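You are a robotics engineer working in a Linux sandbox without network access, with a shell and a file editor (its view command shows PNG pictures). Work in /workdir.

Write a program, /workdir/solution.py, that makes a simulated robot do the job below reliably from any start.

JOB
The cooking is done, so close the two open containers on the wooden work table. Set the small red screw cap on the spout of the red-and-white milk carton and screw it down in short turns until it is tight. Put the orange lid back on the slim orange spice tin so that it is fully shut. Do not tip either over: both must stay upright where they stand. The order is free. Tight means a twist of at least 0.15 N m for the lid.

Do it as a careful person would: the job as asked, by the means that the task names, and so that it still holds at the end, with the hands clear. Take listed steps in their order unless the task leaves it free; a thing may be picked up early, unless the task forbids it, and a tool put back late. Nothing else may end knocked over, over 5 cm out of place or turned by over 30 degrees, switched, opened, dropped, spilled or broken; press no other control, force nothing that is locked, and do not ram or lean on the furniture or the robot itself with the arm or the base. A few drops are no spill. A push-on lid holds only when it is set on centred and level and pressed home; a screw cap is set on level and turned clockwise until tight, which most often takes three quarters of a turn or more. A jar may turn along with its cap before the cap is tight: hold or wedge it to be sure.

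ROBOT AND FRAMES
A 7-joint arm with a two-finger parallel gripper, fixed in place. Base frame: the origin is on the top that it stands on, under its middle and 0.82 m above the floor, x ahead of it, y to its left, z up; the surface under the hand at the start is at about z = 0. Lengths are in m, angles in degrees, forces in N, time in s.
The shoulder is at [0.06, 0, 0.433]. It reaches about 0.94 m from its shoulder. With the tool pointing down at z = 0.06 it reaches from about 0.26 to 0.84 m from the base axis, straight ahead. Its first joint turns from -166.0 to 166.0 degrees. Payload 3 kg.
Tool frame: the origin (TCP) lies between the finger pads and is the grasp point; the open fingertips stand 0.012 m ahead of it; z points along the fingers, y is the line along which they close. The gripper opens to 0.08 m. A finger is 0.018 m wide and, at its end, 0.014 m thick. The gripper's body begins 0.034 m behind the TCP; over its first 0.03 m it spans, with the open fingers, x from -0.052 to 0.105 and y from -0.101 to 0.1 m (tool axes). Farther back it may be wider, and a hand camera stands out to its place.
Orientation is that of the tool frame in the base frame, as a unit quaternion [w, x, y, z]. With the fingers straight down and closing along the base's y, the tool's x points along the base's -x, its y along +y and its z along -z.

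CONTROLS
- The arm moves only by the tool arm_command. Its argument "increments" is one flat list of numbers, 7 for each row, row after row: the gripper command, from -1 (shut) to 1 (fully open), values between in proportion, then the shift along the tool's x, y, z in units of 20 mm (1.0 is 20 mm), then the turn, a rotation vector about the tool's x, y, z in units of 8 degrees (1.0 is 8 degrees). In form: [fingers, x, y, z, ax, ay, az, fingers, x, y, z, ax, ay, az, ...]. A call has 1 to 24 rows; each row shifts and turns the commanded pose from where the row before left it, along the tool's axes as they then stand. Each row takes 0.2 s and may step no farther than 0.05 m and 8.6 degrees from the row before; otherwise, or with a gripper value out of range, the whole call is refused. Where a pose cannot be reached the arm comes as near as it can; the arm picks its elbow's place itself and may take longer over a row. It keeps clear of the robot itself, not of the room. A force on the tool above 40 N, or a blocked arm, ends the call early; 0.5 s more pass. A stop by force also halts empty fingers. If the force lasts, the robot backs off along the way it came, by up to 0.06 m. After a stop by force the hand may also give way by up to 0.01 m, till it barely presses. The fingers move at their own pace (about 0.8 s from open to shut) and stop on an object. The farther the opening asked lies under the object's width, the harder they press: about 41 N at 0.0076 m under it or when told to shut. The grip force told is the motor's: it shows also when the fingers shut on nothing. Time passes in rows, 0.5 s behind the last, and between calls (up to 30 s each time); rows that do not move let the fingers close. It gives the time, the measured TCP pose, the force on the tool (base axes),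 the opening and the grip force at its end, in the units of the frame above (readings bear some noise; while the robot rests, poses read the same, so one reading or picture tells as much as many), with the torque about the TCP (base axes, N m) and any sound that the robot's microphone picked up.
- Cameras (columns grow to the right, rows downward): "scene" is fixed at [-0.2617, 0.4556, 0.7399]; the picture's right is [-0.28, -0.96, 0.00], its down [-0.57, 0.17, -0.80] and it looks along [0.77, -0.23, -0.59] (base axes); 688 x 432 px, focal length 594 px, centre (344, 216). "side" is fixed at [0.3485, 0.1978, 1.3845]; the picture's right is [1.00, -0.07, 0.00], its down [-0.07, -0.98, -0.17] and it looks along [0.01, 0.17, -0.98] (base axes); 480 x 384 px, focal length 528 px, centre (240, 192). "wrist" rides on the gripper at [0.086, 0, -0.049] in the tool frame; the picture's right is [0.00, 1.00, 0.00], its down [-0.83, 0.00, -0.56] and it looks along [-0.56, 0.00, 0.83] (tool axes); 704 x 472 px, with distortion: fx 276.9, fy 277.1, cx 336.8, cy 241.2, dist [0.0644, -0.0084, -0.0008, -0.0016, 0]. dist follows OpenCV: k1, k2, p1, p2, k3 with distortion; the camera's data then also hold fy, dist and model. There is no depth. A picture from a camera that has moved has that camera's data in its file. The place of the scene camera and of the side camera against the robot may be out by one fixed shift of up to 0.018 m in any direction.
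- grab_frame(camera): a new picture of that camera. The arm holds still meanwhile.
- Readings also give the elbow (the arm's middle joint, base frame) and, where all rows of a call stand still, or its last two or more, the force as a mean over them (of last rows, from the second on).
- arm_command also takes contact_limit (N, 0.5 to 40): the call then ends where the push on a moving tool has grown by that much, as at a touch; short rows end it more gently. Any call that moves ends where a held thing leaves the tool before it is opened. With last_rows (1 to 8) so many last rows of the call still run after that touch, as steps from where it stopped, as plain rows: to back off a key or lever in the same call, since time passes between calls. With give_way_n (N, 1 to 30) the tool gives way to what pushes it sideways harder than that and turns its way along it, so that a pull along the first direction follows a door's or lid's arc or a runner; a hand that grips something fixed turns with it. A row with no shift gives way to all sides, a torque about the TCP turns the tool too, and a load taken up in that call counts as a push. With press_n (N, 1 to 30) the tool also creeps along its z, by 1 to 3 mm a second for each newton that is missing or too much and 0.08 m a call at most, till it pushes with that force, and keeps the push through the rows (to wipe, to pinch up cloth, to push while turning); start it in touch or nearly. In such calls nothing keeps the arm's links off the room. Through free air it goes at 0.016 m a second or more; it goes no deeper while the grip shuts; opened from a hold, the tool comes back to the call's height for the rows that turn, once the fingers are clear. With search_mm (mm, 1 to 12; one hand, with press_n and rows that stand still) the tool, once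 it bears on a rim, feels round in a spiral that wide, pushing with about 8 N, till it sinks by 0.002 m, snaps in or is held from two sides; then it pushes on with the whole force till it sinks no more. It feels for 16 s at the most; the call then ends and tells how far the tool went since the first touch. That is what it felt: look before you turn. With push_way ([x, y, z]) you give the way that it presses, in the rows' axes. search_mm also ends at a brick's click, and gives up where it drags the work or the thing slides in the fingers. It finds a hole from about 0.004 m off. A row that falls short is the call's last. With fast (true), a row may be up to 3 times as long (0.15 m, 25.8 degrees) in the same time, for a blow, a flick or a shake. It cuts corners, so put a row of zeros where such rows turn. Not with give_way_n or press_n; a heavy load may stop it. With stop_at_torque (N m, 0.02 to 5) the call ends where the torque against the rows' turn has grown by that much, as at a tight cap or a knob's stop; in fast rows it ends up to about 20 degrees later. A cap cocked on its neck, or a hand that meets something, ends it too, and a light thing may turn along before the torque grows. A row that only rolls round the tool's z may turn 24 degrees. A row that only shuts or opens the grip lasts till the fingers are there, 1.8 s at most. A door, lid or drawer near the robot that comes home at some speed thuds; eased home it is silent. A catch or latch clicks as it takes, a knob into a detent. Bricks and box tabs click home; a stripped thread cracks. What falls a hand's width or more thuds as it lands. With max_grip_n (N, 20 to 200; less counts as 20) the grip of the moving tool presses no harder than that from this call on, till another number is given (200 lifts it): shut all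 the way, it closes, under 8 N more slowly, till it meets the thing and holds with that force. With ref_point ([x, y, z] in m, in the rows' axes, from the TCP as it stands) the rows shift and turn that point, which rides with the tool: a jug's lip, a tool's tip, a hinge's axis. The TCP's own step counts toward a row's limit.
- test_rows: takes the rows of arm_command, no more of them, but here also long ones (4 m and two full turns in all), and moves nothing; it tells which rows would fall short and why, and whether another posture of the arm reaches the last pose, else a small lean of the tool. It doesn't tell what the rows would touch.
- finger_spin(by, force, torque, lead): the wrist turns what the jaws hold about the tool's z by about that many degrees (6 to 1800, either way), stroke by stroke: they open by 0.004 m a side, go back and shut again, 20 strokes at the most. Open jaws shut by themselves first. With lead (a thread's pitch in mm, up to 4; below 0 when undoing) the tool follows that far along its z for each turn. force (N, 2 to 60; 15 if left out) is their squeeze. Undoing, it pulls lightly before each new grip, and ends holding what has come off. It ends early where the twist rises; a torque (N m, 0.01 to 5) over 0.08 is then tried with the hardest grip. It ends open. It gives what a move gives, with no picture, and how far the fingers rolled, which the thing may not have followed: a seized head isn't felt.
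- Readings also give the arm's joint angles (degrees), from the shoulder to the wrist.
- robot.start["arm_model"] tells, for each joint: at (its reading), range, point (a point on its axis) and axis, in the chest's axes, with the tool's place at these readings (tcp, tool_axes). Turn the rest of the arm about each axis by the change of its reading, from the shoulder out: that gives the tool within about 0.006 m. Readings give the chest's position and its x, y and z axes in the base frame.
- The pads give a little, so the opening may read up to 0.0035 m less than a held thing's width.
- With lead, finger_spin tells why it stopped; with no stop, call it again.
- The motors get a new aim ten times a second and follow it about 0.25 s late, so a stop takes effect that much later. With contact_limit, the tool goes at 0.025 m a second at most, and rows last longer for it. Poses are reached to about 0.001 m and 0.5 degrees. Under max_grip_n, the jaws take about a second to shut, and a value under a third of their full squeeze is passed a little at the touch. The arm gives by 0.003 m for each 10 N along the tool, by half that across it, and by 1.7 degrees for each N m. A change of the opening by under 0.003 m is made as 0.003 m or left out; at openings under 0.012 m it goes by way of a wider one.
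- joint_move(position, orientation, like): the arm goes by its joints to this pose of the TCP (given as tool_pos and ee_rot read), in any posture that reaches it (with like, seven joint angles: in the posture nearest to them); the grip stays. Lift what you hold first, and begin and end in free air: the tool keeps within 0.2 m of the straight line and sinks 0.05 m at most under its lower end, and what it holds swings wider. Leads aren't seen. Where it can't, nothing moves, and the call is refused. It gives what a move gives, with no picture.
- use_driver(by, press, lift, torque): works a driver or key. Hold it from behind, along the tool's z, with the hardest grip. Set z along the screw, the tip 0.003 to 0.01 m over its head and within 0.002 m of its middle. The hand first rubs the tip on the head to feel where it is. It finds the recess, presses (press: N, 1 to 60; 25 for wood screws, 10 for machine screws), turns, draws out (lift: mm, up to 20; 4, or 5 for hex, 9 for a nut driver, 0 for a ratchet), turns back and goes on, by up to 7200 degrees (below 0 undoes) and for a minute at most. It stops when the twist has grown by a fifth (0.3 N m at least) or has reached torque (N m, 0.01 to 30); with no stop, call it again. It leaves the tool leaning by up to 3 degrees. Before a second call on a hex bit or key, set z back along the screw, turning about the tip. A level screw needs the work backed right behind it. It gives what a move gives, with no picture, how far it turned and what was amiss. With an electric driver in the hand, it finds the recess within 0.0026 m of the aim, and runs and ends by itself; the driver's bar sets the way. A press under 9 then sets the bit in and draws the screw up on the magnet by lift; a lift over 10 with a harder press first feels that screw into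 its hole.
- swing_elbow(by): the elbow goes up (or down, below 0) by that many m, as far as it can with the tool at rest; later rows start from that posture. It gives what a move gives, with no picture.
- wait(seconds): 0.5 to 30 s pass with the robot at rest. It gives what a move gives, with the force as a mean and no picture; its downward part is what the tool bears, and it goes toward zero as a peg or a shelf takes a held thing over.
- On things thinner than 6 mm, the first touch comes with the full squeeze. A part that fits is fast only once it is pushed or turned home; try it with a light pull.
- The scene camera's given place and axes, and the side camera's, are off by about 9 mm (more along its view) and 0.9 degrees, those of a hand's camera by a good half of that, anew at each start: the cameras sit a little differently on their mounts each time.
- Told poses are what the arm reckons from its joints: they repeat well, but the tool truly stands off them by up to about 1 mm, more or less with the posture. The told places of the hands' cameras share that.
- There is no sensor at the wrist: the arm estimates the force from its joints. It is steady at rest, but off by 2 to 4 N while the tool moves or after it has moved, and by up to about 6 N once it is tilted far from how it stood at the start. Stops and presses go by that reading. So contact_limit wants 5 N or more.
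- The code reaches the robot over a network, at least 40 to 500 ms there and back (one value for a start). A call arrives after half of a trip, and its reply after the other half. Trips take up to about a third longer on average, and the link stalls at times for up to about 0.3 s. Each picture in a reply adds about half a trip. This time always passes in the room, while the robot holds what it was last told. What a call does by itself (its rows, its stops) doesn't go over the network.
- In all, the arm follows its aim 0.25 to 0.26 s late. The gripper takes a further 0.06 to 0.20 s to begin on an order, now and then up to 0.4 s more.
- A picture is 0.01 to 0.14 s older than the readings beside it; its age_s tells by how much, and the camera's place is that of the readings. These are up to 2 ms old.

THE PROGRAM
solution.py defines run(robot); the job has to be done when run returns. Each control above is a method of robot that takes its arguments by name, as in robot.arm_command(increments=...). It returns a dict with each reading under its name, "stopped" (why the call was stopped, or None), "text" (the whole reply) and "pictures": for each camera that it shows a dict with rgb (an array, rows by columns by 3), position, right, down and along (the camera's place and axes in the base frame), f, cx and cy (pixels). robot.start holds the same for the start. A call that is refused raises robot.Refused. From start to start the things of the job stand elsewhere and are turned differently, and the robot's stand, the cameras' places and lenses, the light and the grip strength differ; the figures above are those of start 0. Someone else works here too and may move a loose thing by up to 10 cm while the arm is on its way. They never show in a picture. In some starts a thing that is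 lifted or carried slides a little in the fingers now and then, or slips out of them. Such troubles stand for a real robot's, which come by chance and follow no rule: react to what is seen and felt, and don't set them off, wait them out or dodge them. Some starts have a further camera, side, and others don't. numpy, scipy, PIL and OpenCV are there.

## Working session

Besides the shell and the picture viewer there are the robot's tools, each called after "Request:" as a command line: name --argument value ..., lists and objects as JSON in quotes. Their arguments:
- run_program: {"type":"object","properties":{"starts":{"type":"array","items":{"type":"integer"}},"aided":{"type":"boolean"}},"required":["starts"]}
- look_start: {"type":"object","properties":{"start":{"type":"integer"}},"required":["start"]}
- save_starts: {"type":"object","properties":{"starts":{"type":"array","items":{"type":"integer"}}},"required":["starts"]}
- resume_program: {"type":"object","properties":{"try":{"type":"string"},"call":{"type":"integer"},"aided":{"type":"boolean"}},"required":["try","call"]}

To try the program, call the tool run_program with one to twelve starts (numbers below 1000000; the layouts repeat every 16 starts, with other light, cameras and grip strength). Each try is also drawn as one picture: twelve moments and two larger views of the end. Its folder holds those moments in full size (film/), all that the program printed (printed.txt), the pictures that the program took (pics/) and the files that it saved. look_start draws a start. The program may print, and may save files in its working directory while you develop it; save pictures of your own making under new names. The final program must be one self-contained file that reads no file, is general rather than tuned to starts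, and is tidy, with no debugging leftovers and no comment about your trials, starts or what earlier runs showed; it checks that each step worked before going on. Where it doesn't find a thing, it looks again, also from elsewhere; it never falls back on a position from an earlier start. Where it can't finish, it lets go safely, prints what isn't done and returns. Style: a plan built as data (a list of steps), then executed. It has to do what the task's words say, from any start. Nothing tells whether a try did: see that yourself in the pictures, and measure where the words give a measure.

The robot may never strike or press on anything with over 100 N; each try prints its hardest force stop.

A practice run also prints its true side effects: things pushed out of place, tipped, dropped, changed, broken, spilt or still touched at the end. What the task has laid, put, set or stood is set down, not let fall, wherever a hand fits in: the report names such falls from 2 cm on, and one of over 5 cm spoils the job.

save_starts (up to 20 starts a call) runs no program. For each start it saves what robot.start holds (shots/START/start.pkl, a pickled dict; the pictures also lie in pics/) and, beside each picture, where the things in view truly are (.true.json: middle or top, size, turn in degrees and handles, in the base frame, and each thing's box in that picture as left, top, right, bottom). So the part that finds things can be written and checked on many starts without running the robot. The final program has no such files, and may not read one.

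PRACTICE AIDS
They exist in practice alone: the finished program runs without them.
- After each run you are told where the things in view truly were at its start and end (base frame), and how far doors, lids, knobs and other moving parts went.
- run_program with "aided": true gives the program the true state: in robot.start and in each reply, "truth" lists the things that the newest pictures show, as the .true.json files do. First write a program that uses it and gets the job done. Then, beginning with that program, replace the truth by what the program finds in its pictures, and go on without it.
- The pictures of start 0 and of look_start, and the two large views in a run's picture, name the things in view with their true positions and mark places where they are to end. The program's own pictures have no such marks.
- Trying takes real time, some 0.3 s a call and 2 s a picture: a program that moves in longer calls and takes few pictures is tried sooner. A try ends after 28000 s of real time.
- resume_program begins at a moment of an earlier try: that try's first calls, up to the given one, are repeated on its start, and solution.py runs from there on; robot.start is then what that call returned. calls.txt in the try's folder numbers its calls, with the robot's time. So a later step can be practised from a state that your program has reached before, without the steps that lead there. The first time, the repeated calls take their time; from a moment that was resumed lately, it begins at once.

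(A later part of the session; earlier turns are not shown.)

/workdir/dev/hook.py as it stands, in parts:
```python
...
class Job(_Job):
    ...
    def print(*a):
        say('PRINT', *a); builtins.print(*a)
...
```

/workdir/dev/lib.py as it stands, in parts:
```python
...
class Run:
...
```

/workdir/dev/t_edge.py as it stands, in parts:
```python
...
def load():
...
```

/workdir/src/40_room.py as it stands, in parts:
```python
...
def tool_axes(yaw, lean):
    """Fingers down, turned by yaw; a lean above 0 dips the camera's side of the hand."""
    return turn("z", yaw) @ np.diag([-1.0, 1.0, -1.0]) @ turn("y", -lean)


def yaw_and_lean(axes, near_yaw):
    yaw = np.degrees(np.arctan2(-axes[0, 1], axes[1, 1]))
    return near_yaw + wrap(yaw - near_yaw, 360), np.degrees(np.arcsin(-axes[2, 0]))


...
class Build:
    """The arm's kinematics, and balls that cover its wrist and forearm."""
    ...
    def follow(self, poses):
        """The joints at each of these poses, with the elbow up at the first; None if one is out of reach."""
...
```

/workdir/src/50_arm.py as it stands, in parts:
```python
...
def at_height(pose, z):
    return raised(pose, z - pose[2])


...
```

```bash
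cd /workdir && for s in 2 4; do echo == $s; grep -E 'FLIP|move to|grasp|on edge|let go|swung|tipped|hollow|turning|grip|HEARD|TRUE|stopped' runs/027_start$s/dbg.txt | sed -e 's/cont \[.*rel [-0-9.]*//' -e 's/: the force on the tool changed by as much as was asked; the commanded pose now lies on the row.s line, as far along as the tool got//' | cut -c1-190; done
```

```text
== 2
[31] FLIP room 0.0 64.93882591094264
[31]   move to (array([0.3188, 0.2844, 0.    ]), True)
[31]   grasp [0.     0.     0.0135 0.    ] -0.06117408905734578
[42]    grip 0.0262 33.3
[55] FLIP room 0.02 106.94559563149477
[55]   grasp [ 0.0031  0.      0.0176 33.    ] 106.94559563149477
[68]    grip 0.0258 33.3
[72]    on edge [  0.3171   0.2949   0.0204 106.9212 -55.0406] [-0.4, 3.6, 3.2] part [0.321, 0.284, 0.014] tilt 88  [124.9, 80.3, -49.9, 118.0, 34.4, 61.1, -59.6]
[73]    let go part [0.321, 0.285, 0.014] tilt 90 
[74]    swung part [0.321, 0.285, 0.014] tilt 90 
[75]    grip 0.0262 33.6
[77]    stopped: stopped in row 19 [0.3182, 0.2899, 0.0153] [  0.3183   0.2896   0.0119 106.9456 -40.    ] [-0.3, 2.8, -0.3]
[79]    tipped [  0.3183   0.2897   0.0154 106.9515 -40.0292] [-0.3, 2.8, -0.3] part [0.32, 0.286, 0.01] tilt 160 
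[89]    hollowness [np.float32(0.41), np.float32(0.47), np.float32(0.55)]
[89]    turning room 0.02 106.8935962174563
[89]   grasp [ 0.0031  0.      0.0176 33.    ] 106.8935962174563
[102]    grip 0.0262 33.5
[104]    TRUE SLIDE lid [  1.7  -0.5  10.7 144.9 180.   32.9] -> [  2.9  -0.4  11.2  92.2  92.  -54.7] z 0.021
[106]    on edge [  0.3154   0.2996   0.0181 106.7607 -54.6669] [-1.0, 2.1, -0.7] part [0.319, 0.29, 0.014] tilt 92  [118.7, 73.8, -45.4, 118.1, 25.0, 57.5, -53.0]
[107]    let go part [0.318, 0.29, 0.014] tilt 90 
[108]    swung part [0.318, 0.29, 0.014] tilt 90 
[109]    grip 0.0262 32.9
[111]    stopped: stopped in row 14 [0.3171, 0.2947, 0.0169] [  0.3172   0.2948   0.0119 106.8936 -40.    ] [-1.5, 2.2, -0.2]
[113]    tipped [  0.3171   0.2945   0.017  106.8787 -39.8445] [-1.5, 2.2, -0.2] part [0.319, 0.291, 0.01] tilt 20 
[123]    hollowness [np.float32(-0.04), np.float32(-0.05), np.float32(-0.11)]
[123] FLIP done part [0.32, 0.291, 0.006] tilt 0 
[131] FLIP room 0.0 76.83703848065211
[131]   move to (array([0.4507, 0.5405, 0.    ]), True)
[131]   grasp [0.     0.     0.0135 0.    ] 76.8370384806521
[144]    grip 0.0486 32.7
[157] FLIP room 0.02 175.284739044888
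[157]   grasp [ 0.0038  0.      0.0172 33.    ] 175.284739044888
[168]    grip 0.0479 33.3
[170]    TRUE SLIDE cinnamon tin lid [  2.3   1.3  10.5 -40.    0.   33. ] -> [  3.4  -0.7   9.9 -87.4  88.  -54.8] z 0.032
[172]    on edge [  0.4401   0.5419   0.0278 175.3158 -54.7574] [-0.1, 2.9, 1.0] part [0.45, 0.542, 0.025] tilt 88  [112.7, 87.7, -53.0, 99.0, 2.6, 14.4, -78.0]
[173]    TRUE MOVE cinnamon tin lid [0.45  0.542 0.025] -> [0.42  0.549 0.007] tilt 179
[173]    let go part [0.42, 0.549, 0.007] tilt 179 
[174]    swung part [0.42, 0.549, 0.007] tilt 180 
[175]    grip 0.0 25.7
== 4
[33] FLIP room 0.0 63.84067911423887
[33]   move to (array([0.4524, 0.3406, 0.    ]), True)
[33]   grasp [ -0.0014   0.       0.0154 -14.    ] -56.15932088576111
[44]    grip 0.0262 43.9
[57] FLIP room 0.010595542623691423 71.86494279638893
[57]   grasp [ 0.0031  0.      0.0176 33.    ] 71.86494279638893
[68]    grip 0.0262 44.4
[71]    stopped: stopped in row 10 [0.4567, 0.3513, 0.0203] [  0.4567   0.3512   0.0186  71.8649 -55.    ] [1.0, 2.3, 1.1]
[73]    on edge [  0.4568   0.3512   0.0205  71.9037 -54.7551] [1.0, 2.3, 1.1] part [0.453, 0.341, 0.014] tilt 87  [73.4, 78.0, -34.3, 71.5, 13.9, 89.7, -31.4]
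[74]    let go part [0.453, 0.341, 0.013] tilt 89 
[75]    swung part [0.452, 0.341, 0.013] tilt 89 
[76]    grip 0.0262 44.0
[78]    stopped: stopped in row 20 [0.455, 0.3463, 0.0153] [  0.4552   0.3469   0.0119  71.8649 -40.    ] [-2.0, 2.9, 1.7]
[80]    tipped [  0.455    0.3465   0.0155  71.7872 -39.9377] [-2.0, 2.9, 1.7] part [0.454, 0.342, 0.01] tilt 159 
[90]    hollowness [np.float32(0.39), np.float32(0.43), np.float32(0.48)]
[90]    turning room 0.012190332254623392 72.15609414003603
[90]   move to (array([0.5162, 0.4926, 0.    ]), True)
[90]   grasp [0.     0.     0.0135 0.    ] 67.15609414003603
[101]    grip 0.0262 44.2
[116]    hollowness [np.float32(0.36), np.float32(0.47), np.float32(0.46)]
[116]    turning room 0.016426296037455688 118.64303212387685
[116]   grasp [ 0.0031  0.      0.0176 33.    ] 118.64303212387685
[127]    grip 0.0259 43.8
[130]    stopped: stopped in row 9 [0.5095, 0.5045, 0.0197] [  0.5096   0.5043   0.019  118.643  -55.    ] [0.1, 0.5, 1.9]
[132]    on edge [  0.5095   0.5047   0.0199 118.6636 -54.9871] [0.1, 0.5, 1.9] part [0.515, 0.495, 0.014] tilt 94  [72.6, 99.7, -42.9, 27.6, 0.9, 89.9, -53.6]
[133]    let go part [0.515, 0.496, 0.014] tilt 90 
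[134]    swung part [0.515, 0.497, 0.014] tilt 88 
[135]    grip 0.0262 44.1
[137]    stopped: stopped in row 17 [0.5119, 0.4999, 0.0171] [  0.512    0.4999   0.0119 118.643  -40.    ] [0.4, 0.7, 2.0]
[139]    tipped [  0.512    0.5001   0.0173 118.8611 -39.8611] [0.4, 0.7, 2.0] part [0.514, 0.496, 0.009] tilt 18 
[149]    hollowness [np.float32(-0.05), np.float32(-0.04), np.float32(-0.12)]
[149] FLIP done part [0.515, 0.494, 0.006] tilt 0 
[155] FLIP room 0.007298695099514453 111.98337190969019
[155]   move to (array([0.438 , 0.4679, 0.    ]), True)
[155]   grasp [0.     0.     0.0135 0.    ] 76.98337190969019
[166]    grip 0.0486 43.5
[179] FLIP room 0.02 141.74653760867392
[179]   grasp [ 0.0038  0.      0.0172 33.    ] 141.74653760867392
[190]    grip 0.0479 44.5
[192]    TRUE SLIDE cinnamon tin lid [-0.3  0.2 10.4 -6.7  0.  32.9] -> [ -0.1  -0.4  10.7 -73.5  88.  -55.1] z 0.03
[193]    stopped: stopped in row 9 [0.4309, 0.4734, 0.0311] [  0.4298   0.4728   0.0288 141.7465 -55.    ] [1.5, -1.3, 2.9]
[195]    on edge [  0.4306   0.4734   0.0313 141.5898 -54.9582] [1.5, -1.3, 2.9] part [0.437, 0.468, 0.025] tilt 88  [109.8, 82.9, -50.3, 94.2, 7.8, 46.1, -65.8]
[196]    TRUE MOVE cinnamon tin lid [0.437 0.468 0.025] -> [0.415 0.49  0.007] tilt 180
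[196]    let go part [0.415, 0.49, 0.007] tilt 180 
[197]    swung part [0.415, 0.49, 0.007] tilt 180 
[198]    grip 0.0 30.8
```

```bash
cd /workdir && python - <<'E'
import sys; sys.path.insert(0,'/workdir/dev')
from lib import *
r=Run('027_start2')
for c in list(range(55,80))+list(range(157,176)):
    n,k,rep=r.log[c-1]
    if 'joint angles' in rep:
        q=rep['ee_rot']; R=Rotation.from_quat([q[1],q[2],q[3],q[0]]).as_matrix()
        print(c,n,len(k.get('increments',[]))//7,rep['t'],rep['tool_pos'],np.round(yaw_and_lean(R,100)),rep['joint angles'],rep['elbow'])
st=pickle.load(open('shots/2/start.pkl','rb')); b=Build(st); print(b.range,b.rest)
for p,yaw in (((0.321,0.284,0.014),106.9),((0.45,0.542,0.025),175.3)):
    w=[np.r_[np.array(p)-0.012*tool_axes(yaw,l)[:,2],yaw,l] for l in (33,-11,-55)]
    print(np.round(b.follow([at_height(w[0],0.27)]+w)))
E
```

```text
56 arm_command 15 82.4 [0.32, 0.28, 0.2696] [107.  33.] [93.8, -20.5, -54.7, 164.2, 42.9, 20.3, -107.8] [0.1319, -0.062, 0.7462]
57 swing_elbow 0 83.7 [0.3201, 0.28, 0.2699] [107.  33.] [86.9, -17.5, -46.6, 163.3, 49.9, 22.9, -112.3] [0.118, -0.044, 0.7511]
60 arm_command 7 87.0 [0.3212, 0.2796, 0.1364] [107.  33.] [93.2, 24.8, -48.0, 151.9, 101.9, 46.1, -153.5] [0.111, 0.186, 0.6969]
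62 arm_command 4 89.2 [0.3219, 0.2771, 0.0761] [107.  33.] [87.8, 38.4, -41.2, 147.1, 112.1, 53.3, -160.4] [0.124, 0.243, 0.6421]
64 arm_command 2 90.8 [0.3218, 0.277, 0.0379] [107.  33.] [84.6, 45.6, -37.0, 143.4, 116.9, 55.9, -163.3] [0.135, 0.2659, 0.607]
66 arm_command 6 93.3 [0.3219, 0.277, 0.017] [107.  33.] [83.8, 49.8, -35.5, 141.2, 119.5, 57.5, -164.3] [0.1381, 0.278, 0.5862]
68 arm_command 1 95.2 [0.3218, 0.277, 0.0171] [107.  33.] [83.8, 49.7, -35.5, 141.3, 119.5, 57.5, -164.3] [0.1381, 0.278, 0.5862]
70 arm_command 13 99.1 [0.317, 0.2948, 0.0265] [107. -55.] [124.9, 79.2, -50.0, 118.8, 33.4, 60.9, -59.3] [-0.0718, 0.2991, 0.44]
71 arm_command 10 101.9 [0.317, 0.2951, 0.0205] [107. -55.] [124.9, 80.3, -49.9, 118.0, 34.4, 61.1, -59.6] [-0.0722, 0.2989, 0.4341]
73 arm_command 1 104.1 [0.3171, 0.295, 0.0195] [107. -55.] [124.8, 80.4, -49.8, 117.9, 34.4, 61.1, -59.5] [-0.0709, 0.2991, 0.4329]
74 arm_command 13 107.7 [0.3214, 0.2799, 0.0201] [107.  30.] [79.8, 46.1, -30.8, 140.6, 117.3, 49.4, -164.2] [0.1508, 0.2649, 0.601]
75 arm_command 1 109.2 [0.3213, 0.2797, 0.0199] [107.  30.] [79.8, 46.1, -30.9, 140.6, 117.3, 49.4, -164.1] [0.1508, 0.2649, 0.601]
76 arm_command 13 112.6 [0.3184, 0.2895, 0.0239] [107. -40.] [121.6, 69.9, -47.1, 128.4, 42.4, 45.0, -67.4] [-0.0539, 0.301, 0.4889]
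77 arm_command 20 117.1 [0.3182, 0.2899, 0.0153] [107. -40.] [120.4, 70.6, -46.1, 127.2, 42.4, 44.8, -66.9] [-0.0488, 0.303, 0.484]
158 arm_command 14 238.7 [0.4551, 0.5397, 0.2699] [175.  33.] [40.2, 44.5, 9.1, 76.5, 19.6, 80.7, -134.3] [0.2649, 0.1909, 0.601]
160 arm_command 7 241.5 [0.4545, 0.5401, 0.137] [175.  33.] [41.3, 57.3, 8.4, 74.2, 19.6, 71.1, -138.1] [0.2848, 0.214, 0.5348]
162 arm_command 4 243.7 [0.4556, 0.5421, 0.0771] [175.  33.] [41.4, 65.3, 8.8, 68.8, 18.6, 68.6, -138.9] [0.2921, 0.222, 0.4909]
164 arm_command 2 245.4 [0.4551, 0.5413, 0.039] [175.  33.] [42.6, 70.6, 7.4, 64.7, 19.8, 67.7, -140.1] [0.2921, 0.228, 0.4611]
166 arm_command 6 247.9 [0.4548, 0.5409, 0.0168] [175.  33.] [42.7, 73.9, 7.6, 61.8, 19.4, 67.3, -140.2] [0.2931, 0.2291, 0.4421]
168 arm_command 1 250.5 [0.4549, 0.5409, 0.017] [175.  33.] [42.7, 73.9, 7.6, 61.8, 19.4, 67.2, -140.2] [0.2931, 0.2291, 0.4421]
170 arm_command 13 255.1 [0.4409, 0.5421, 0.0349] [175. -55.] [112.9, 86.8, -53.3, 99.8, 2.6, 14.3, -78.6] [-0.003, 0.3192, 0.4021]
171 arm_command 10 257.9 [0.44, 0.542, 0.0275] [175. -55.] [112.7, 87.7, -53.0, 99.0, 2.6, 14.4, -78.0] [-0.0019, 0.319, 0.3959]
173 arm_command 1 259.6 [0.4401, 0.542, 0.0274] [175. -55.] [112.7, 87.6, -53.0, 99.0, 2.6, 14.4, -78.0] [-0.0019, 0.319, 0.3959]
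174 arm_command 13 263.0 [0.4542, 0.5405, 0.0321] [175.  30.] [42.6, 69.5, 8.2, 67.7, 17.2, 63.5, -139.0] [0.2909, 0.2279, 0.4671]
175 arm_command 1 264.7 [0.4543, 0.5407, 0.0314] [175.  30.] [42.6, 69.7, 8.3, 67.5, 17.2, 63.5, -138.9] [0.2908, 0.228, 0.4659]
[[-162.  162.]
 [ -97.   97.]
 [-162.  162.]
 [   8.  172.]
 [-162.  162.]
 [ -31.  177.]
 [-207.  117.]] [ 28.8  -12.52   2.2  146.75   0.72  45.66  30.52]
[[  41.  -11.    0.  161.   65.   33. -123.]
 [  42.   39.   -1.  139.  112.   33. -176.]
 [  87.   45.  -22.  140.   54.   10.  -92.]
 [ 118.   73.  -45.  119.   23.   57.  -52.]]
[[  47.   45.    0.   75.   25.   83. -137.]
 [  47.   71.    1.   63.   26.   70. -143.]
 [  74.   60.  -19.   95.   15.   23. -124.]
 [ 115.   90.  -54.   99.   12.   15.  -85.]]
```

```bash
cd /workdir && wc -l src/*.py && cat build.sh && cat src/10_head.py src/20_view.py
```

```text
   74 src/10_head.py
  156 src/20_view.py
  185 src/30_fit.py
  147 src/40_room.py
  146 src/50_arm.py
  652 src/60_job.py
 1360 total
#!/bin/bash
# build.sh dev | final
cd /workdir
if [ "$1" = final ]; then cat src/*.py | grep -v '#D$' > solution.py; else cat src/*.py dev/hook.py $2 > solution.py; fi
python -c "import ast;ast.parse(open('solution.py').read())" && wc -l solution.py
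"""Close the milk carton with its screw cap and the spice tin with its push-on lid.

The parts are found by colour and size, then measured by fitting their outlines in
pictures of the hand's camera, whose mount is calibrated along the way. Grasps are
chosen for their room against the carton, the tin and a stereo map of the clutter.
Lengths are in m, angles in degrees, forces in N. A pose is (x, y, z, yaw, lean).
"""
from dataclasses import dataclass, field
from enum import IntEnum
from typing import Callable

import cv2
import numpy as np
from scipy.spatial import cKDTree
from scipy.spatial.transform import Rotation

UP = np.array([0.0, 0.0, 1.0])


@dataclass(frozen=True)
class Shape:
    """A part that is round about the vertical, or whose mouth is."""
    radius: float
    height: float
    circles: tuple      # (radius, height) of the circles that make up its outline
    colour: str


SHAPES = {
    "cap": Shape(0.0134, 0.0113, ((0.0129, 0.0), (0.0127, 0.0098), (0.0117, 0.0112)), "red"),
    "lid": Shape(0.0240, 0.014, ((0.0233, 0.0), (0.0233, 0.0128)), "orange"),
    "carton": Shape(0.0345, 0.198, ((0.0160, 0.188), (0.0107, 0.198)), "pale"),
    "tin": Shape(0.020, 0.107, ((0.0187, 0.107),), "steel"),
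}
CARTON_TOP = 0.185          # height of the carton's red top at its edges
FLANGE = SHAPES["carton"].circles[0]


class Trouble(Exception):
    """A step did not work; the text says why, and `back_to` the stage to take the work up from."""

    def __init__(self, text, back_to=None):
        super().__init__(text)
        self.back_to = back_to


def ramp(x, zero, one):
    return np.clip((x - zero) / (one - zero), 0.0, 1.0)


def turn(axis, degrees):
    return Rotation.from_euler(axis, degrees, degrees=True).as_matrix()


def ring(count, radius=1.0, z=0.0):
    angle = np.arange(count) * 2 * np.pi / count
    return np.c_[radius * np.cos(angle), radius * np.sin(angle), np.full(count, z)]


def unit(v):
    return v / np.maximum(np.linalg.norm(v, axis=-1, keepdims=True), 1e-12)


def apart(a, b):
    """The level distance between places."""
    return np.linalg.norm(np.asarray(a)[..., :2] - np.asarray(b)[..., :2], axis=-1)


def azimuth(place):
    return np.degrees(np.arctan2(place[1], place[0]))


def wrap(angle, period):
    return (angle + period / 2) % period - period / 2


# ---------------------------------------------------------------- pictures

CAMERA_PLACE = np.array([0.086, 0.0, -0.049])       # the hand's camera in the tool frame
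CAMERA_AXES = np.array([[0.0, 1.0, 0.0], [-0.8269, 0.0, -0.5623], [-0.5623, 0.0, 0.8269]])


class View:
    """A picture with its camera. `mount` is the camera's shift and turn off its told place."""

    def __init__(self, picture, mount=None):
        self.rgb = np.asarray(picture["rgb"])
        self.told_place = np.asarray(picture["position"], float)
        u, _, vt = np.linalg.svd([picture["right"], picture["down"], picture["along"]])
        self.told_axes = u @ vt
        self.focal = np.array([picture["f"], picture.get("fy", picture["f"])], float)
        self.centre = np.array([picture["cx"], picture["cy"]], float)
        self.dist = np.asarray(picture.get("dist", np.zeros(5)), float)
        self.matrix = np.array([[self.focal[0], 0, self.centre[0]], [0, self.focal[1], self.centre[1]], [0, 0, 1]])
        self.mount = np.zeros(6) if mount is None else mount

    def tool(self):
        """Place and axes of the tool, for a picture of the hand's camera."""
        axes = self.told_axes.T @ CAMERA_AXES
        return self.told_place - axes @ CAMERA_PLACE, axes

    def camera(self, mount=None):
        mount = self.mount if mount is None else mount
        axes = Rotation.from_rotvec(mount[3:]).as_matrix() @ self.told_axes
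        return self.told_place + self.told_axes.T @ mount[:3], axes

    def project(self, points, mount=None):
        place, axes = self.camera(mount)
        q = (points - place) @ axes.T
        depth = np.maximum(q[..., 2], 1e-3)
        x, y = np.clip(q[..., 0] / depth, -2, 2), np.clip(q[..., 1] / depth, -2, 2)
        k1, k2, p1, p2, k3 = self.dist
        rr = x * x + y * y
        radial = 1 + rr * (k1 + rr * (k2 + rr * k3))
        bent = np.stack([x * radial + 2 * p1 * x * y + p2 * (rr + 2 * x * x),
                         y * radial + 2 * p2 * x * y + p1 * (rr + 2 * y * y)], -1)
        return bent * self.focal + self.centre

    def rays(self, pixels):
        flat = cv2.undistortPoints(np.asarray(pixels, float).reshape(-1, 1, 2), self.matrix, self.dist)[:, 0]
        return np.c_[flat, np.ones(len(flat))] @ self.camera()[1]

    def on_level(self, pixels, z):
        """Where the pixels' rays meet the level z; far away for rays that do not go down."""
        place, rays = self.camera()[0], self.rays(pixels)
        return place + rays * ((z - place[2]) / np.minimum(rays[:, 2], -1e-3))[:, None]

    def inside(self, pixels, margin=2):
        limit = np.array(self.rgb.shape[1::-1]) - 1 - margin
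        return np.all((pixels >= margin) & (pixels <= limit), axis=-1)

    def smooth(self, sigma):
        return cv2.GaussianBlur(self.rgb.astype(np.float32), (0, 0), sigma)


def sample(image, pixels):
    """Values of an image at an (n, m, 2) array of pixel places."""
    pixels = pixels.astype(np.float32)
    return np.concatenate([cv2.remap(image, pixels[i:i + 30000], None, cv2.INTER_LINEAR)
                           for i in range(0, len(pixels), 30000)])


def colour_maps(view):
    """Each pixel's colour, by green and blue as parts of red, which stay the same in light and shade."""
    rgb = view.smooth(0.8)
    green, blue = ((rgb[..., channel] + 3) / (rgb[..., 0] + 3) for channel in (1, 2))
    pale = ramp(blue, 0.55, 0.70) * ramp(green, 0.65, 0.80)
    return {"red": ramp(green, 0.50, 0.38) * ramp(green - blue, 0.24, 0.16),
            "orange": ramp(green, 0.67, 0.59) * ramp(green - blue, 0.12, 0.20) * ramp(blue, 0.42, 0.32),
            "wood": ramp(green, 0.62, 0.66) * ramp(blue, 0.70, 0.64),
            "pale": pale, "steel": np.maximum(pale, ramp(rgb[..., 0], 32.0, 20.0))}


def bare_places(view, around):
    """Places near a part, nearest first, at which the picture shows nothing but the table's wood."""
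    places = around + np.vstack([ring(16, distance) for distance in (0.03, 0.06, 0.09, 0.12, 0.16)])
    patches = places[:, None] + np.r_[ring(6, 0.015), ring(12, 0.035)]
    pixels, told = view.project(patches), apart(patches, around) > 0.03
    wood = sample(colour_maps(view)["wood"], pixels) * view.inside(pixels)
    return places[np.sum(wood * told, 1) > 0.85 * told.sum(1)]


def likeness(view, maps, kind, feet):
    """How much the picture looks, from 0 to 1, as if such a thing stood at each of these feet."""
    shape = SHAPES[kind]
    sight = unit(feet + shape.height / 2 * UP - view.camera()[0])
    across = unit(np.cross(sight, UP))

    def share(colour, offsets):
        return sample(maps[colour], view.project(feet[:, None] + offsets)).mean(1)

    if kind == "carton":
        top = share("red", np.r_[ring(12, 0.024, CARTON_TOP), ring(12, 0.030, CARTON_TOP)])
        spout = ramp(share("pale", ring(12, 0.013, 0.190)), 0.0, 0.8)
        return top * spout * (1 - share("red", ring(16, 0.060, CARTON_TOP)))
    if kind == "tin":
        def strips(sides):
            return np.stack([shape.radius * (s * across + np.sqrt(max(0, 1 - s * s)) * np.cross(across, UP)) + z * UP
                             for s in sides for z in np.linspace(0.01, 0.08, 6)], 1)
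        body = ramp(share("orange", strips((-0.75, -0.4, 0.0, 0.4, 0.75))), 0.0, 0.7)
        mouth = share("steel", np.r_[ring(8, 0.015, shape.height), ring(4, 0.006, shape.height)])
        return body * mouth * (1 - share("orange", strips((-1.45, 1.45))))
    steep = np.abs(sight[:, 2:])
    upward = np.cross(across, sight) * (shape.radius * steep + shape.height / 2 * np.sqrt(1 - steep ** 2))

    def oval(disc):
        return (disc[None, :, :1] * (shape.radius * across)[:, None] + disc[None, :, 1:2] * upward[:, None]
                + shape.height / 2 * UP)
    body = share(shape.colour, oval(np.r_[ring(12, 0.8), ring(6, 0.45)]))
    return body * (1 - share(shape.colour, oval(ring(16, 1.35)))) ** 2


def spot(view, kind, near=None, within=0.15, count=3):
    """The likeliest places of a thing in reach, as (likeness, foot), best first."""
    shape, maps = SHAPES[kind], colour_maps(view)
    seeds = cv2.blur(maps[shape.colour], (5, 5)) > 0.25
    if kind in ("carton", "tin"):
        seeds &= cv2.dilate(maps["red" if kind == "carton" else "orange"], np.ones((61, 61))) > 0.8
    rows, columns = np.nonzero(seeds[::2, ::2])
    if not len(rows):
        return []
    level = {"carton": 0.190, "tin": shape.height}.get(kind, shape.height / 2)
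    feet = view.on_level(2 * np.c_[columns, rows], level) * [1, 1, 0]
    feet = feet[(feet[:, 0] > 0.0) & (np.abs(apart(feet, [0.06, 0]) - 0.53) < 0.35)]
    if near is not None:
        feet = feet[apart(feet, near) < within]
    if not len(feet):
        return []
    scores, found = likeness(view, maps, kind, feet), []
    while len(found) < count and scores.max() > 0.15:
        best = scores.argmax()
        close = apart(feet, feet[best]) < 0.04
        found.append((float(scores[best]), feet[close & (scores > 0.95 * scores[best])].mean(0)))
        scores[close] = 0
    return found


def likely_places(views, kind):
    """Places where the pictures show such a thing, first those that several of them agree on."""
    found = [spot(view, kind) for view in views]

    def support(sighting):
        return sighting[0] + sum(max([score for score, foot in each if apart(foot, sighting[1]) < 0.06], default=0.0)
                                 for each in found)

    places = []
    for score, foot in sorted(sum(found, []), key=support, reverse=True):
        if score > 0.25 and all(apart(foot, place) > 0.08 for place in places):
            places.append(foot)
    return places[:3]
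```

```bash
cd /workdir && cat src/30_fit.py
```

```text
# ---------------------------------------------------------------- measuring

WARMTH = np.array([1.0, -1.35, 0.0])    # above 0 for red and orange, 0 for wood and shadow, below 0 for white


@dataclass
class Edges:
    """Points of a part's outline (in its own axes), and where a picture shows them."""
    view: View
    points: np.ndarray
    pixels: np.ndarray
    normals: np.ndarray
    sought: int

    def misfit(self, foot, axes=np.eye(3), mount=None):
        """How far outside of the seen edge each point lies, in pixels."""
        shown = self.view.project(foot + self.points @ axes.T, mount)
        return np.sum((shown - self.pixels) * self.normals, 1)

    def agreement(self, foot, axes=np.eye(3), tolerance=0.8):
        """The share of the outline that was found within so many pixels, or within half a millimetre."""
        distances = np.linalg.norm(foot + self.points @ axes.T - self.view.told_place, axis=1)
        limits = np.maximum(tolerance, 0.0005 * self.view.focal[0] / distances)
        return np.sum(np.abs(self.misfit(foot, axes)) < limits) / self.sought


def outline(view, circles, foot, axes, lower_edge=False):
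    """The points of the circles (or of the lowest alone) that lie on their common outline, with outward normals."""
    points = np.vstack([ring(90, radius, z) for radius, z in circles])
    pixels = view.project(foot + points @ axes.T)
    tangents = view.project(foot + (points + 0.01 * np.cross(UP, points)) @ axes.T) - pixels
    normals = unit(tangents[:, ::-1] * [1, -1])
    hull = cv2.convexHull(pixels.astype(np.float32), returnPoints=False)[:, 0]
    normals *= np.sign(np.sum(normals * (pixels - pixels[hull].mean(0)), 1))[:, None]
    chosen = hull[points[hull, 2] == circles[0][1]] if lower_edge else hull
    return points[chosen], pixels[chosen], normals[chosen]


def trace(view, image, colour, points, pixels, normals, reach):
    """Seek, along each normal, the border of a patch of this colour (for steel: a bright line)."""
    steps = np.arange(-reach - 3.0, reach + 3.01, 0.25)
    profile = sample(image, pixels[:, None] + steps[None, :, None] * normals[:, None])

    def shifted(by):
        return profile[:, 12 + by:len(steps) - 12 + by]

    if colour == "steel":
        middle, sides = shifted(0)[..., 2], np.stack([shifted(-10)[..., 2], shifted(10)[..., 2]])
        strength = (middle - sides.mean(0)) * ramp(middle - sides.max(0), 0.0, 4.0) / 4
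    else:
        strength = (shifted(-3) - shifted(3)) @ WARMTH * (-1 if colour == "pale" else 1)
    best = np.clip(strength.argmax(1), 1, strength.shape[1] - 2)
    before, peak, after = (strength[np.arange(len(best)), best + k] for k in (-1, 0, 1))
    found = (peak > 2.5) & (peak >= np.maximum(before, after)) & view.inside(pixels, reach + 3)
    offset = steps[12 + best] + 0.125 * (after - before) / np.maximum(2 * peak - before - after, 1e-6)
    return Edges(view, points[found], (pixels + offset[:, None] * normals)[found], normals[found], len(points))


def adjust(misfit, start, expected, spread, tolerance, rounds=5):
    """Robust least squares on misfits in pixels, with each number held near what is expected."""
    numbers = np.array(start, float)
    for _ in range(rounds):
        now = misfit(numbers)
        slopes = np.stack([(misfit(numbers + 0.01 * step) - now) / 0.01 for step in np.diag(spread)], 1)
        weighted = slopes.T / (1 + (now / tolerance) ** 2)
        pull = weighted @ now + (numbers - expected) / spread
        numbers = numbers - spread * np.linalg.solve(weighted @ slopes + np.eye(len(numbers)), pull)
    return numbers


def fit_outline(view, circles, colour, placing, start, spread, reaches, lower_edge=False):
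    """Adjust the numbers that `placing` turns into (foot, axes) till the outline fits the picture."""
    image, numbers = view.smooth(0.7), np.array(start, float)
    for reach in reaches:
        edges = trace(view, image, colour, *outline(view, circles, *placing(numbers), lower_edge), reach)
        if len(edges.points) < 15:
            return numbers, edges, 0.0
        numbers = adjust(lambda v: edges.misfit(*placing(v)), numbers, start, np.array(spread), 0.3 * reach)
    return numbers, edges, edges.agreement(*placing(numbers))


def upright(foot):
    return foot, np.eye(3)


def measure(view, kind, foot, height_spread=0.0001):
    """Fit a thing that stands near this foot; gives its foot, its edges and the share of them that agree."""
    shape = SHAPES[kind]
    return fit_outline(view, shape.circles, shape.colour, upright, foot * [1, 1, 0], (0.01, 0.01, height_spread),
                       (8, 5, 3, 2, 2))


def measure_height(view, kind, foot, axes, guesses, play=0.00002, lower_edge=True):
    """How far above this foot a part shows, sought from several guesses; gives that and the agreement."""
    shape = SHAPES[kind]
    fits = [fit_outline(view, shape.circles, shape.colour, lambda v: (foot + axes @ v, axes), guess * UP,
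                        (play, play, 0.003), (6, 3, 2, 2), lower_edge) for guess in guesses]
    shift, _, agreement = max(fits, key=lambda fit: fit[2])
    return shift[2], agreement


def hollowness(view, kind, foot):
    """How much darker a part is just within its edge than on it: near 0 for its top, well above for its inside."""
    shape, red = SHAPES[kind], view.smooth(0.5)[..., 0]
    rings = np.array([ring(48, shape.radius - inset, shape.height) for inset in (0.0017, 0.0045)])
    edge, within = sample(red, view.project(foot + rings)) + 3
    return 1 - np.quantile(within / edge, 0.3)


def calibrate(mount, sightings):
    """Fit the camera's mount together with the feet of things seen from several sides.

    `sightings` is a list of (foot, edges in each picture); gives the mount and the feet.
    """
    def misfit(v):
        return np.concatenate([edges.misfit(v[6 + 3 * i:9 + 3 * i], mount=v[:6])
                               for i, (_, seen) in enumerate(sightings) for edges in seen])

    feet = np.array([foot for foot, _ in sightings])
    expected = np.r_[np.zeros(6), (feet * [1, 1, 0]).ravel()]
    spread = np.r_[[0.004] * 3, [0.008] * 3, [0.02, 0.02, 0.0005] * len(feet)]
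    numbers = np.r_[mount, feet.ravel()]
    for tolerance in (8.0, 2.0, 0.6):
        numbers = adjust(misfit, numbers, expected, spread, tolerance, rounds=3)
    return numbers[:6], numbers[6:].reshape(-1, 3)


def carton_heading(view, foot, near=None):
    """Fit the square of the carton's red top; gives its turn (of four alike) and the agreement."""
    half = SHAPES["carton"].radius
    quarters = [turn("z", 90 * i) for i in range(4)]

    def around(points):
        return np.vstack([np.asarray(points) @ q.T for q in quarters])

    if near is None:
        red, headings = colour_maps(view)["red"], np.arange(0.0, 90.0, 2.0)
        corners = around([(half - a, half - b, CARTON_TOP) for a, b in ((0.003, 0.003), (0.003, 0.01), (0.01, 0.003))])
        beyond = around([(half + 0.004, y, CARTON_TOP) for y in np.linspace(-0.025, 0.025, 5)])
        shares = [sample(red, view.project(np.array([foot + p @ turn("z", h).T for h in headings]))).mean(1)
                  for p in (corners, beyond)]
        near = headings[np.argmax(shares[0] - shares[1])]
    points = around([(half, y, CARTON_TOP) for y in np.linspace(-0.031, 0.031, 24)])
    along = around([(0.0, 0.001, 0.0)] * 24)
    image, start = view.smooth(0.7), np.r_[foot, near]
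    numbers = start
    for reach in (10, 5, 3):
        axes = turn("z", numbers[3])
        pixels = view.project(numbers[:3] + points @ axes.T)
        normals = unit((view.project(numbers[:3] + (points + along) @ axes.T) - pixels)[:, ::-1] * [1, -1])
        normals *= np.sign(np.sum(normals * (pixels - pixels.mean(0)), 1))[:, None]
        edges = trace(view, image, "red", points, pixels, normals, reach)
        numbers = adjust(lambda v: edges.misfit(v[:3], turn("z", v[3])), numbers, start,
                         np.array([0.001, 0.001, 0.0005, 10.0]), 0.4 * reach)
    return numbers[3], edges.agreement(numbers[:3], turn("z", numbers[3]), 1.5)


def relief(views):
    """Points that stand above the table, from pictures taken side by side (plane-sweep stereo)."""
    first, images = views[0], [view.smooth(0.8) for view in views]
    height, width = first.rgb.shape[:2]
    grid = np.stack(np.meshgrid(np.arange(0, width, 2), np.arange(0, height, 2)), -1)
    own, place, rays = images[0][::2, ::2], first.camera()[0], first.rays(grid.reshape(-1, 2))
    rays = (rays / -np.minimum(rays[:, 2:], -0.05)).reshape(*own.shape)
    drops = 1 / np.linspace(1 / (place[2] + 0.02), 1 / (place[2] - 0.21), 80)
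    costs = np.empty((len(drops), *own.shape[:2]), np.float32)
    for i, drop in enumerate(drops):
        points = (place + drop * rays).astype(np.float32)
        differences = [np.abs(sample(image, view.project(points)) - own).sum(2)
                       for view, image in zip(views[1:], images[1:])]
        costs[i] = cv2.blur(np.mean(differences, 0), (5, 5))
    best, least = costs.argmin(0), costs.min(0)
    rival = np.where(np.abs(np.arange(len(drops))[:, None, None] - best) > 3, costs, np.inf).min(0)
    points = place + drops[best][..., None] * rays
    sure = (rival > 1.5 * least + 2.0) & (points[..., 2] > 0.018) & (best < len(drops) - 1)
    return condensed(points[sure])


def condensed(points):
    """Drop lone points and draw the others toward their neighbours, as stereo matching widens all edges."""
    distances, neighbours = cKDTree(points).query(points, 60, distance_upper_bound=0.01)
    counts = np.isfinite(distances).sum(1)
    return (np.r_[points, np.zeros((1, 3))][neighbours].sum(1) / counts[:, None])[counts >= 16]
```

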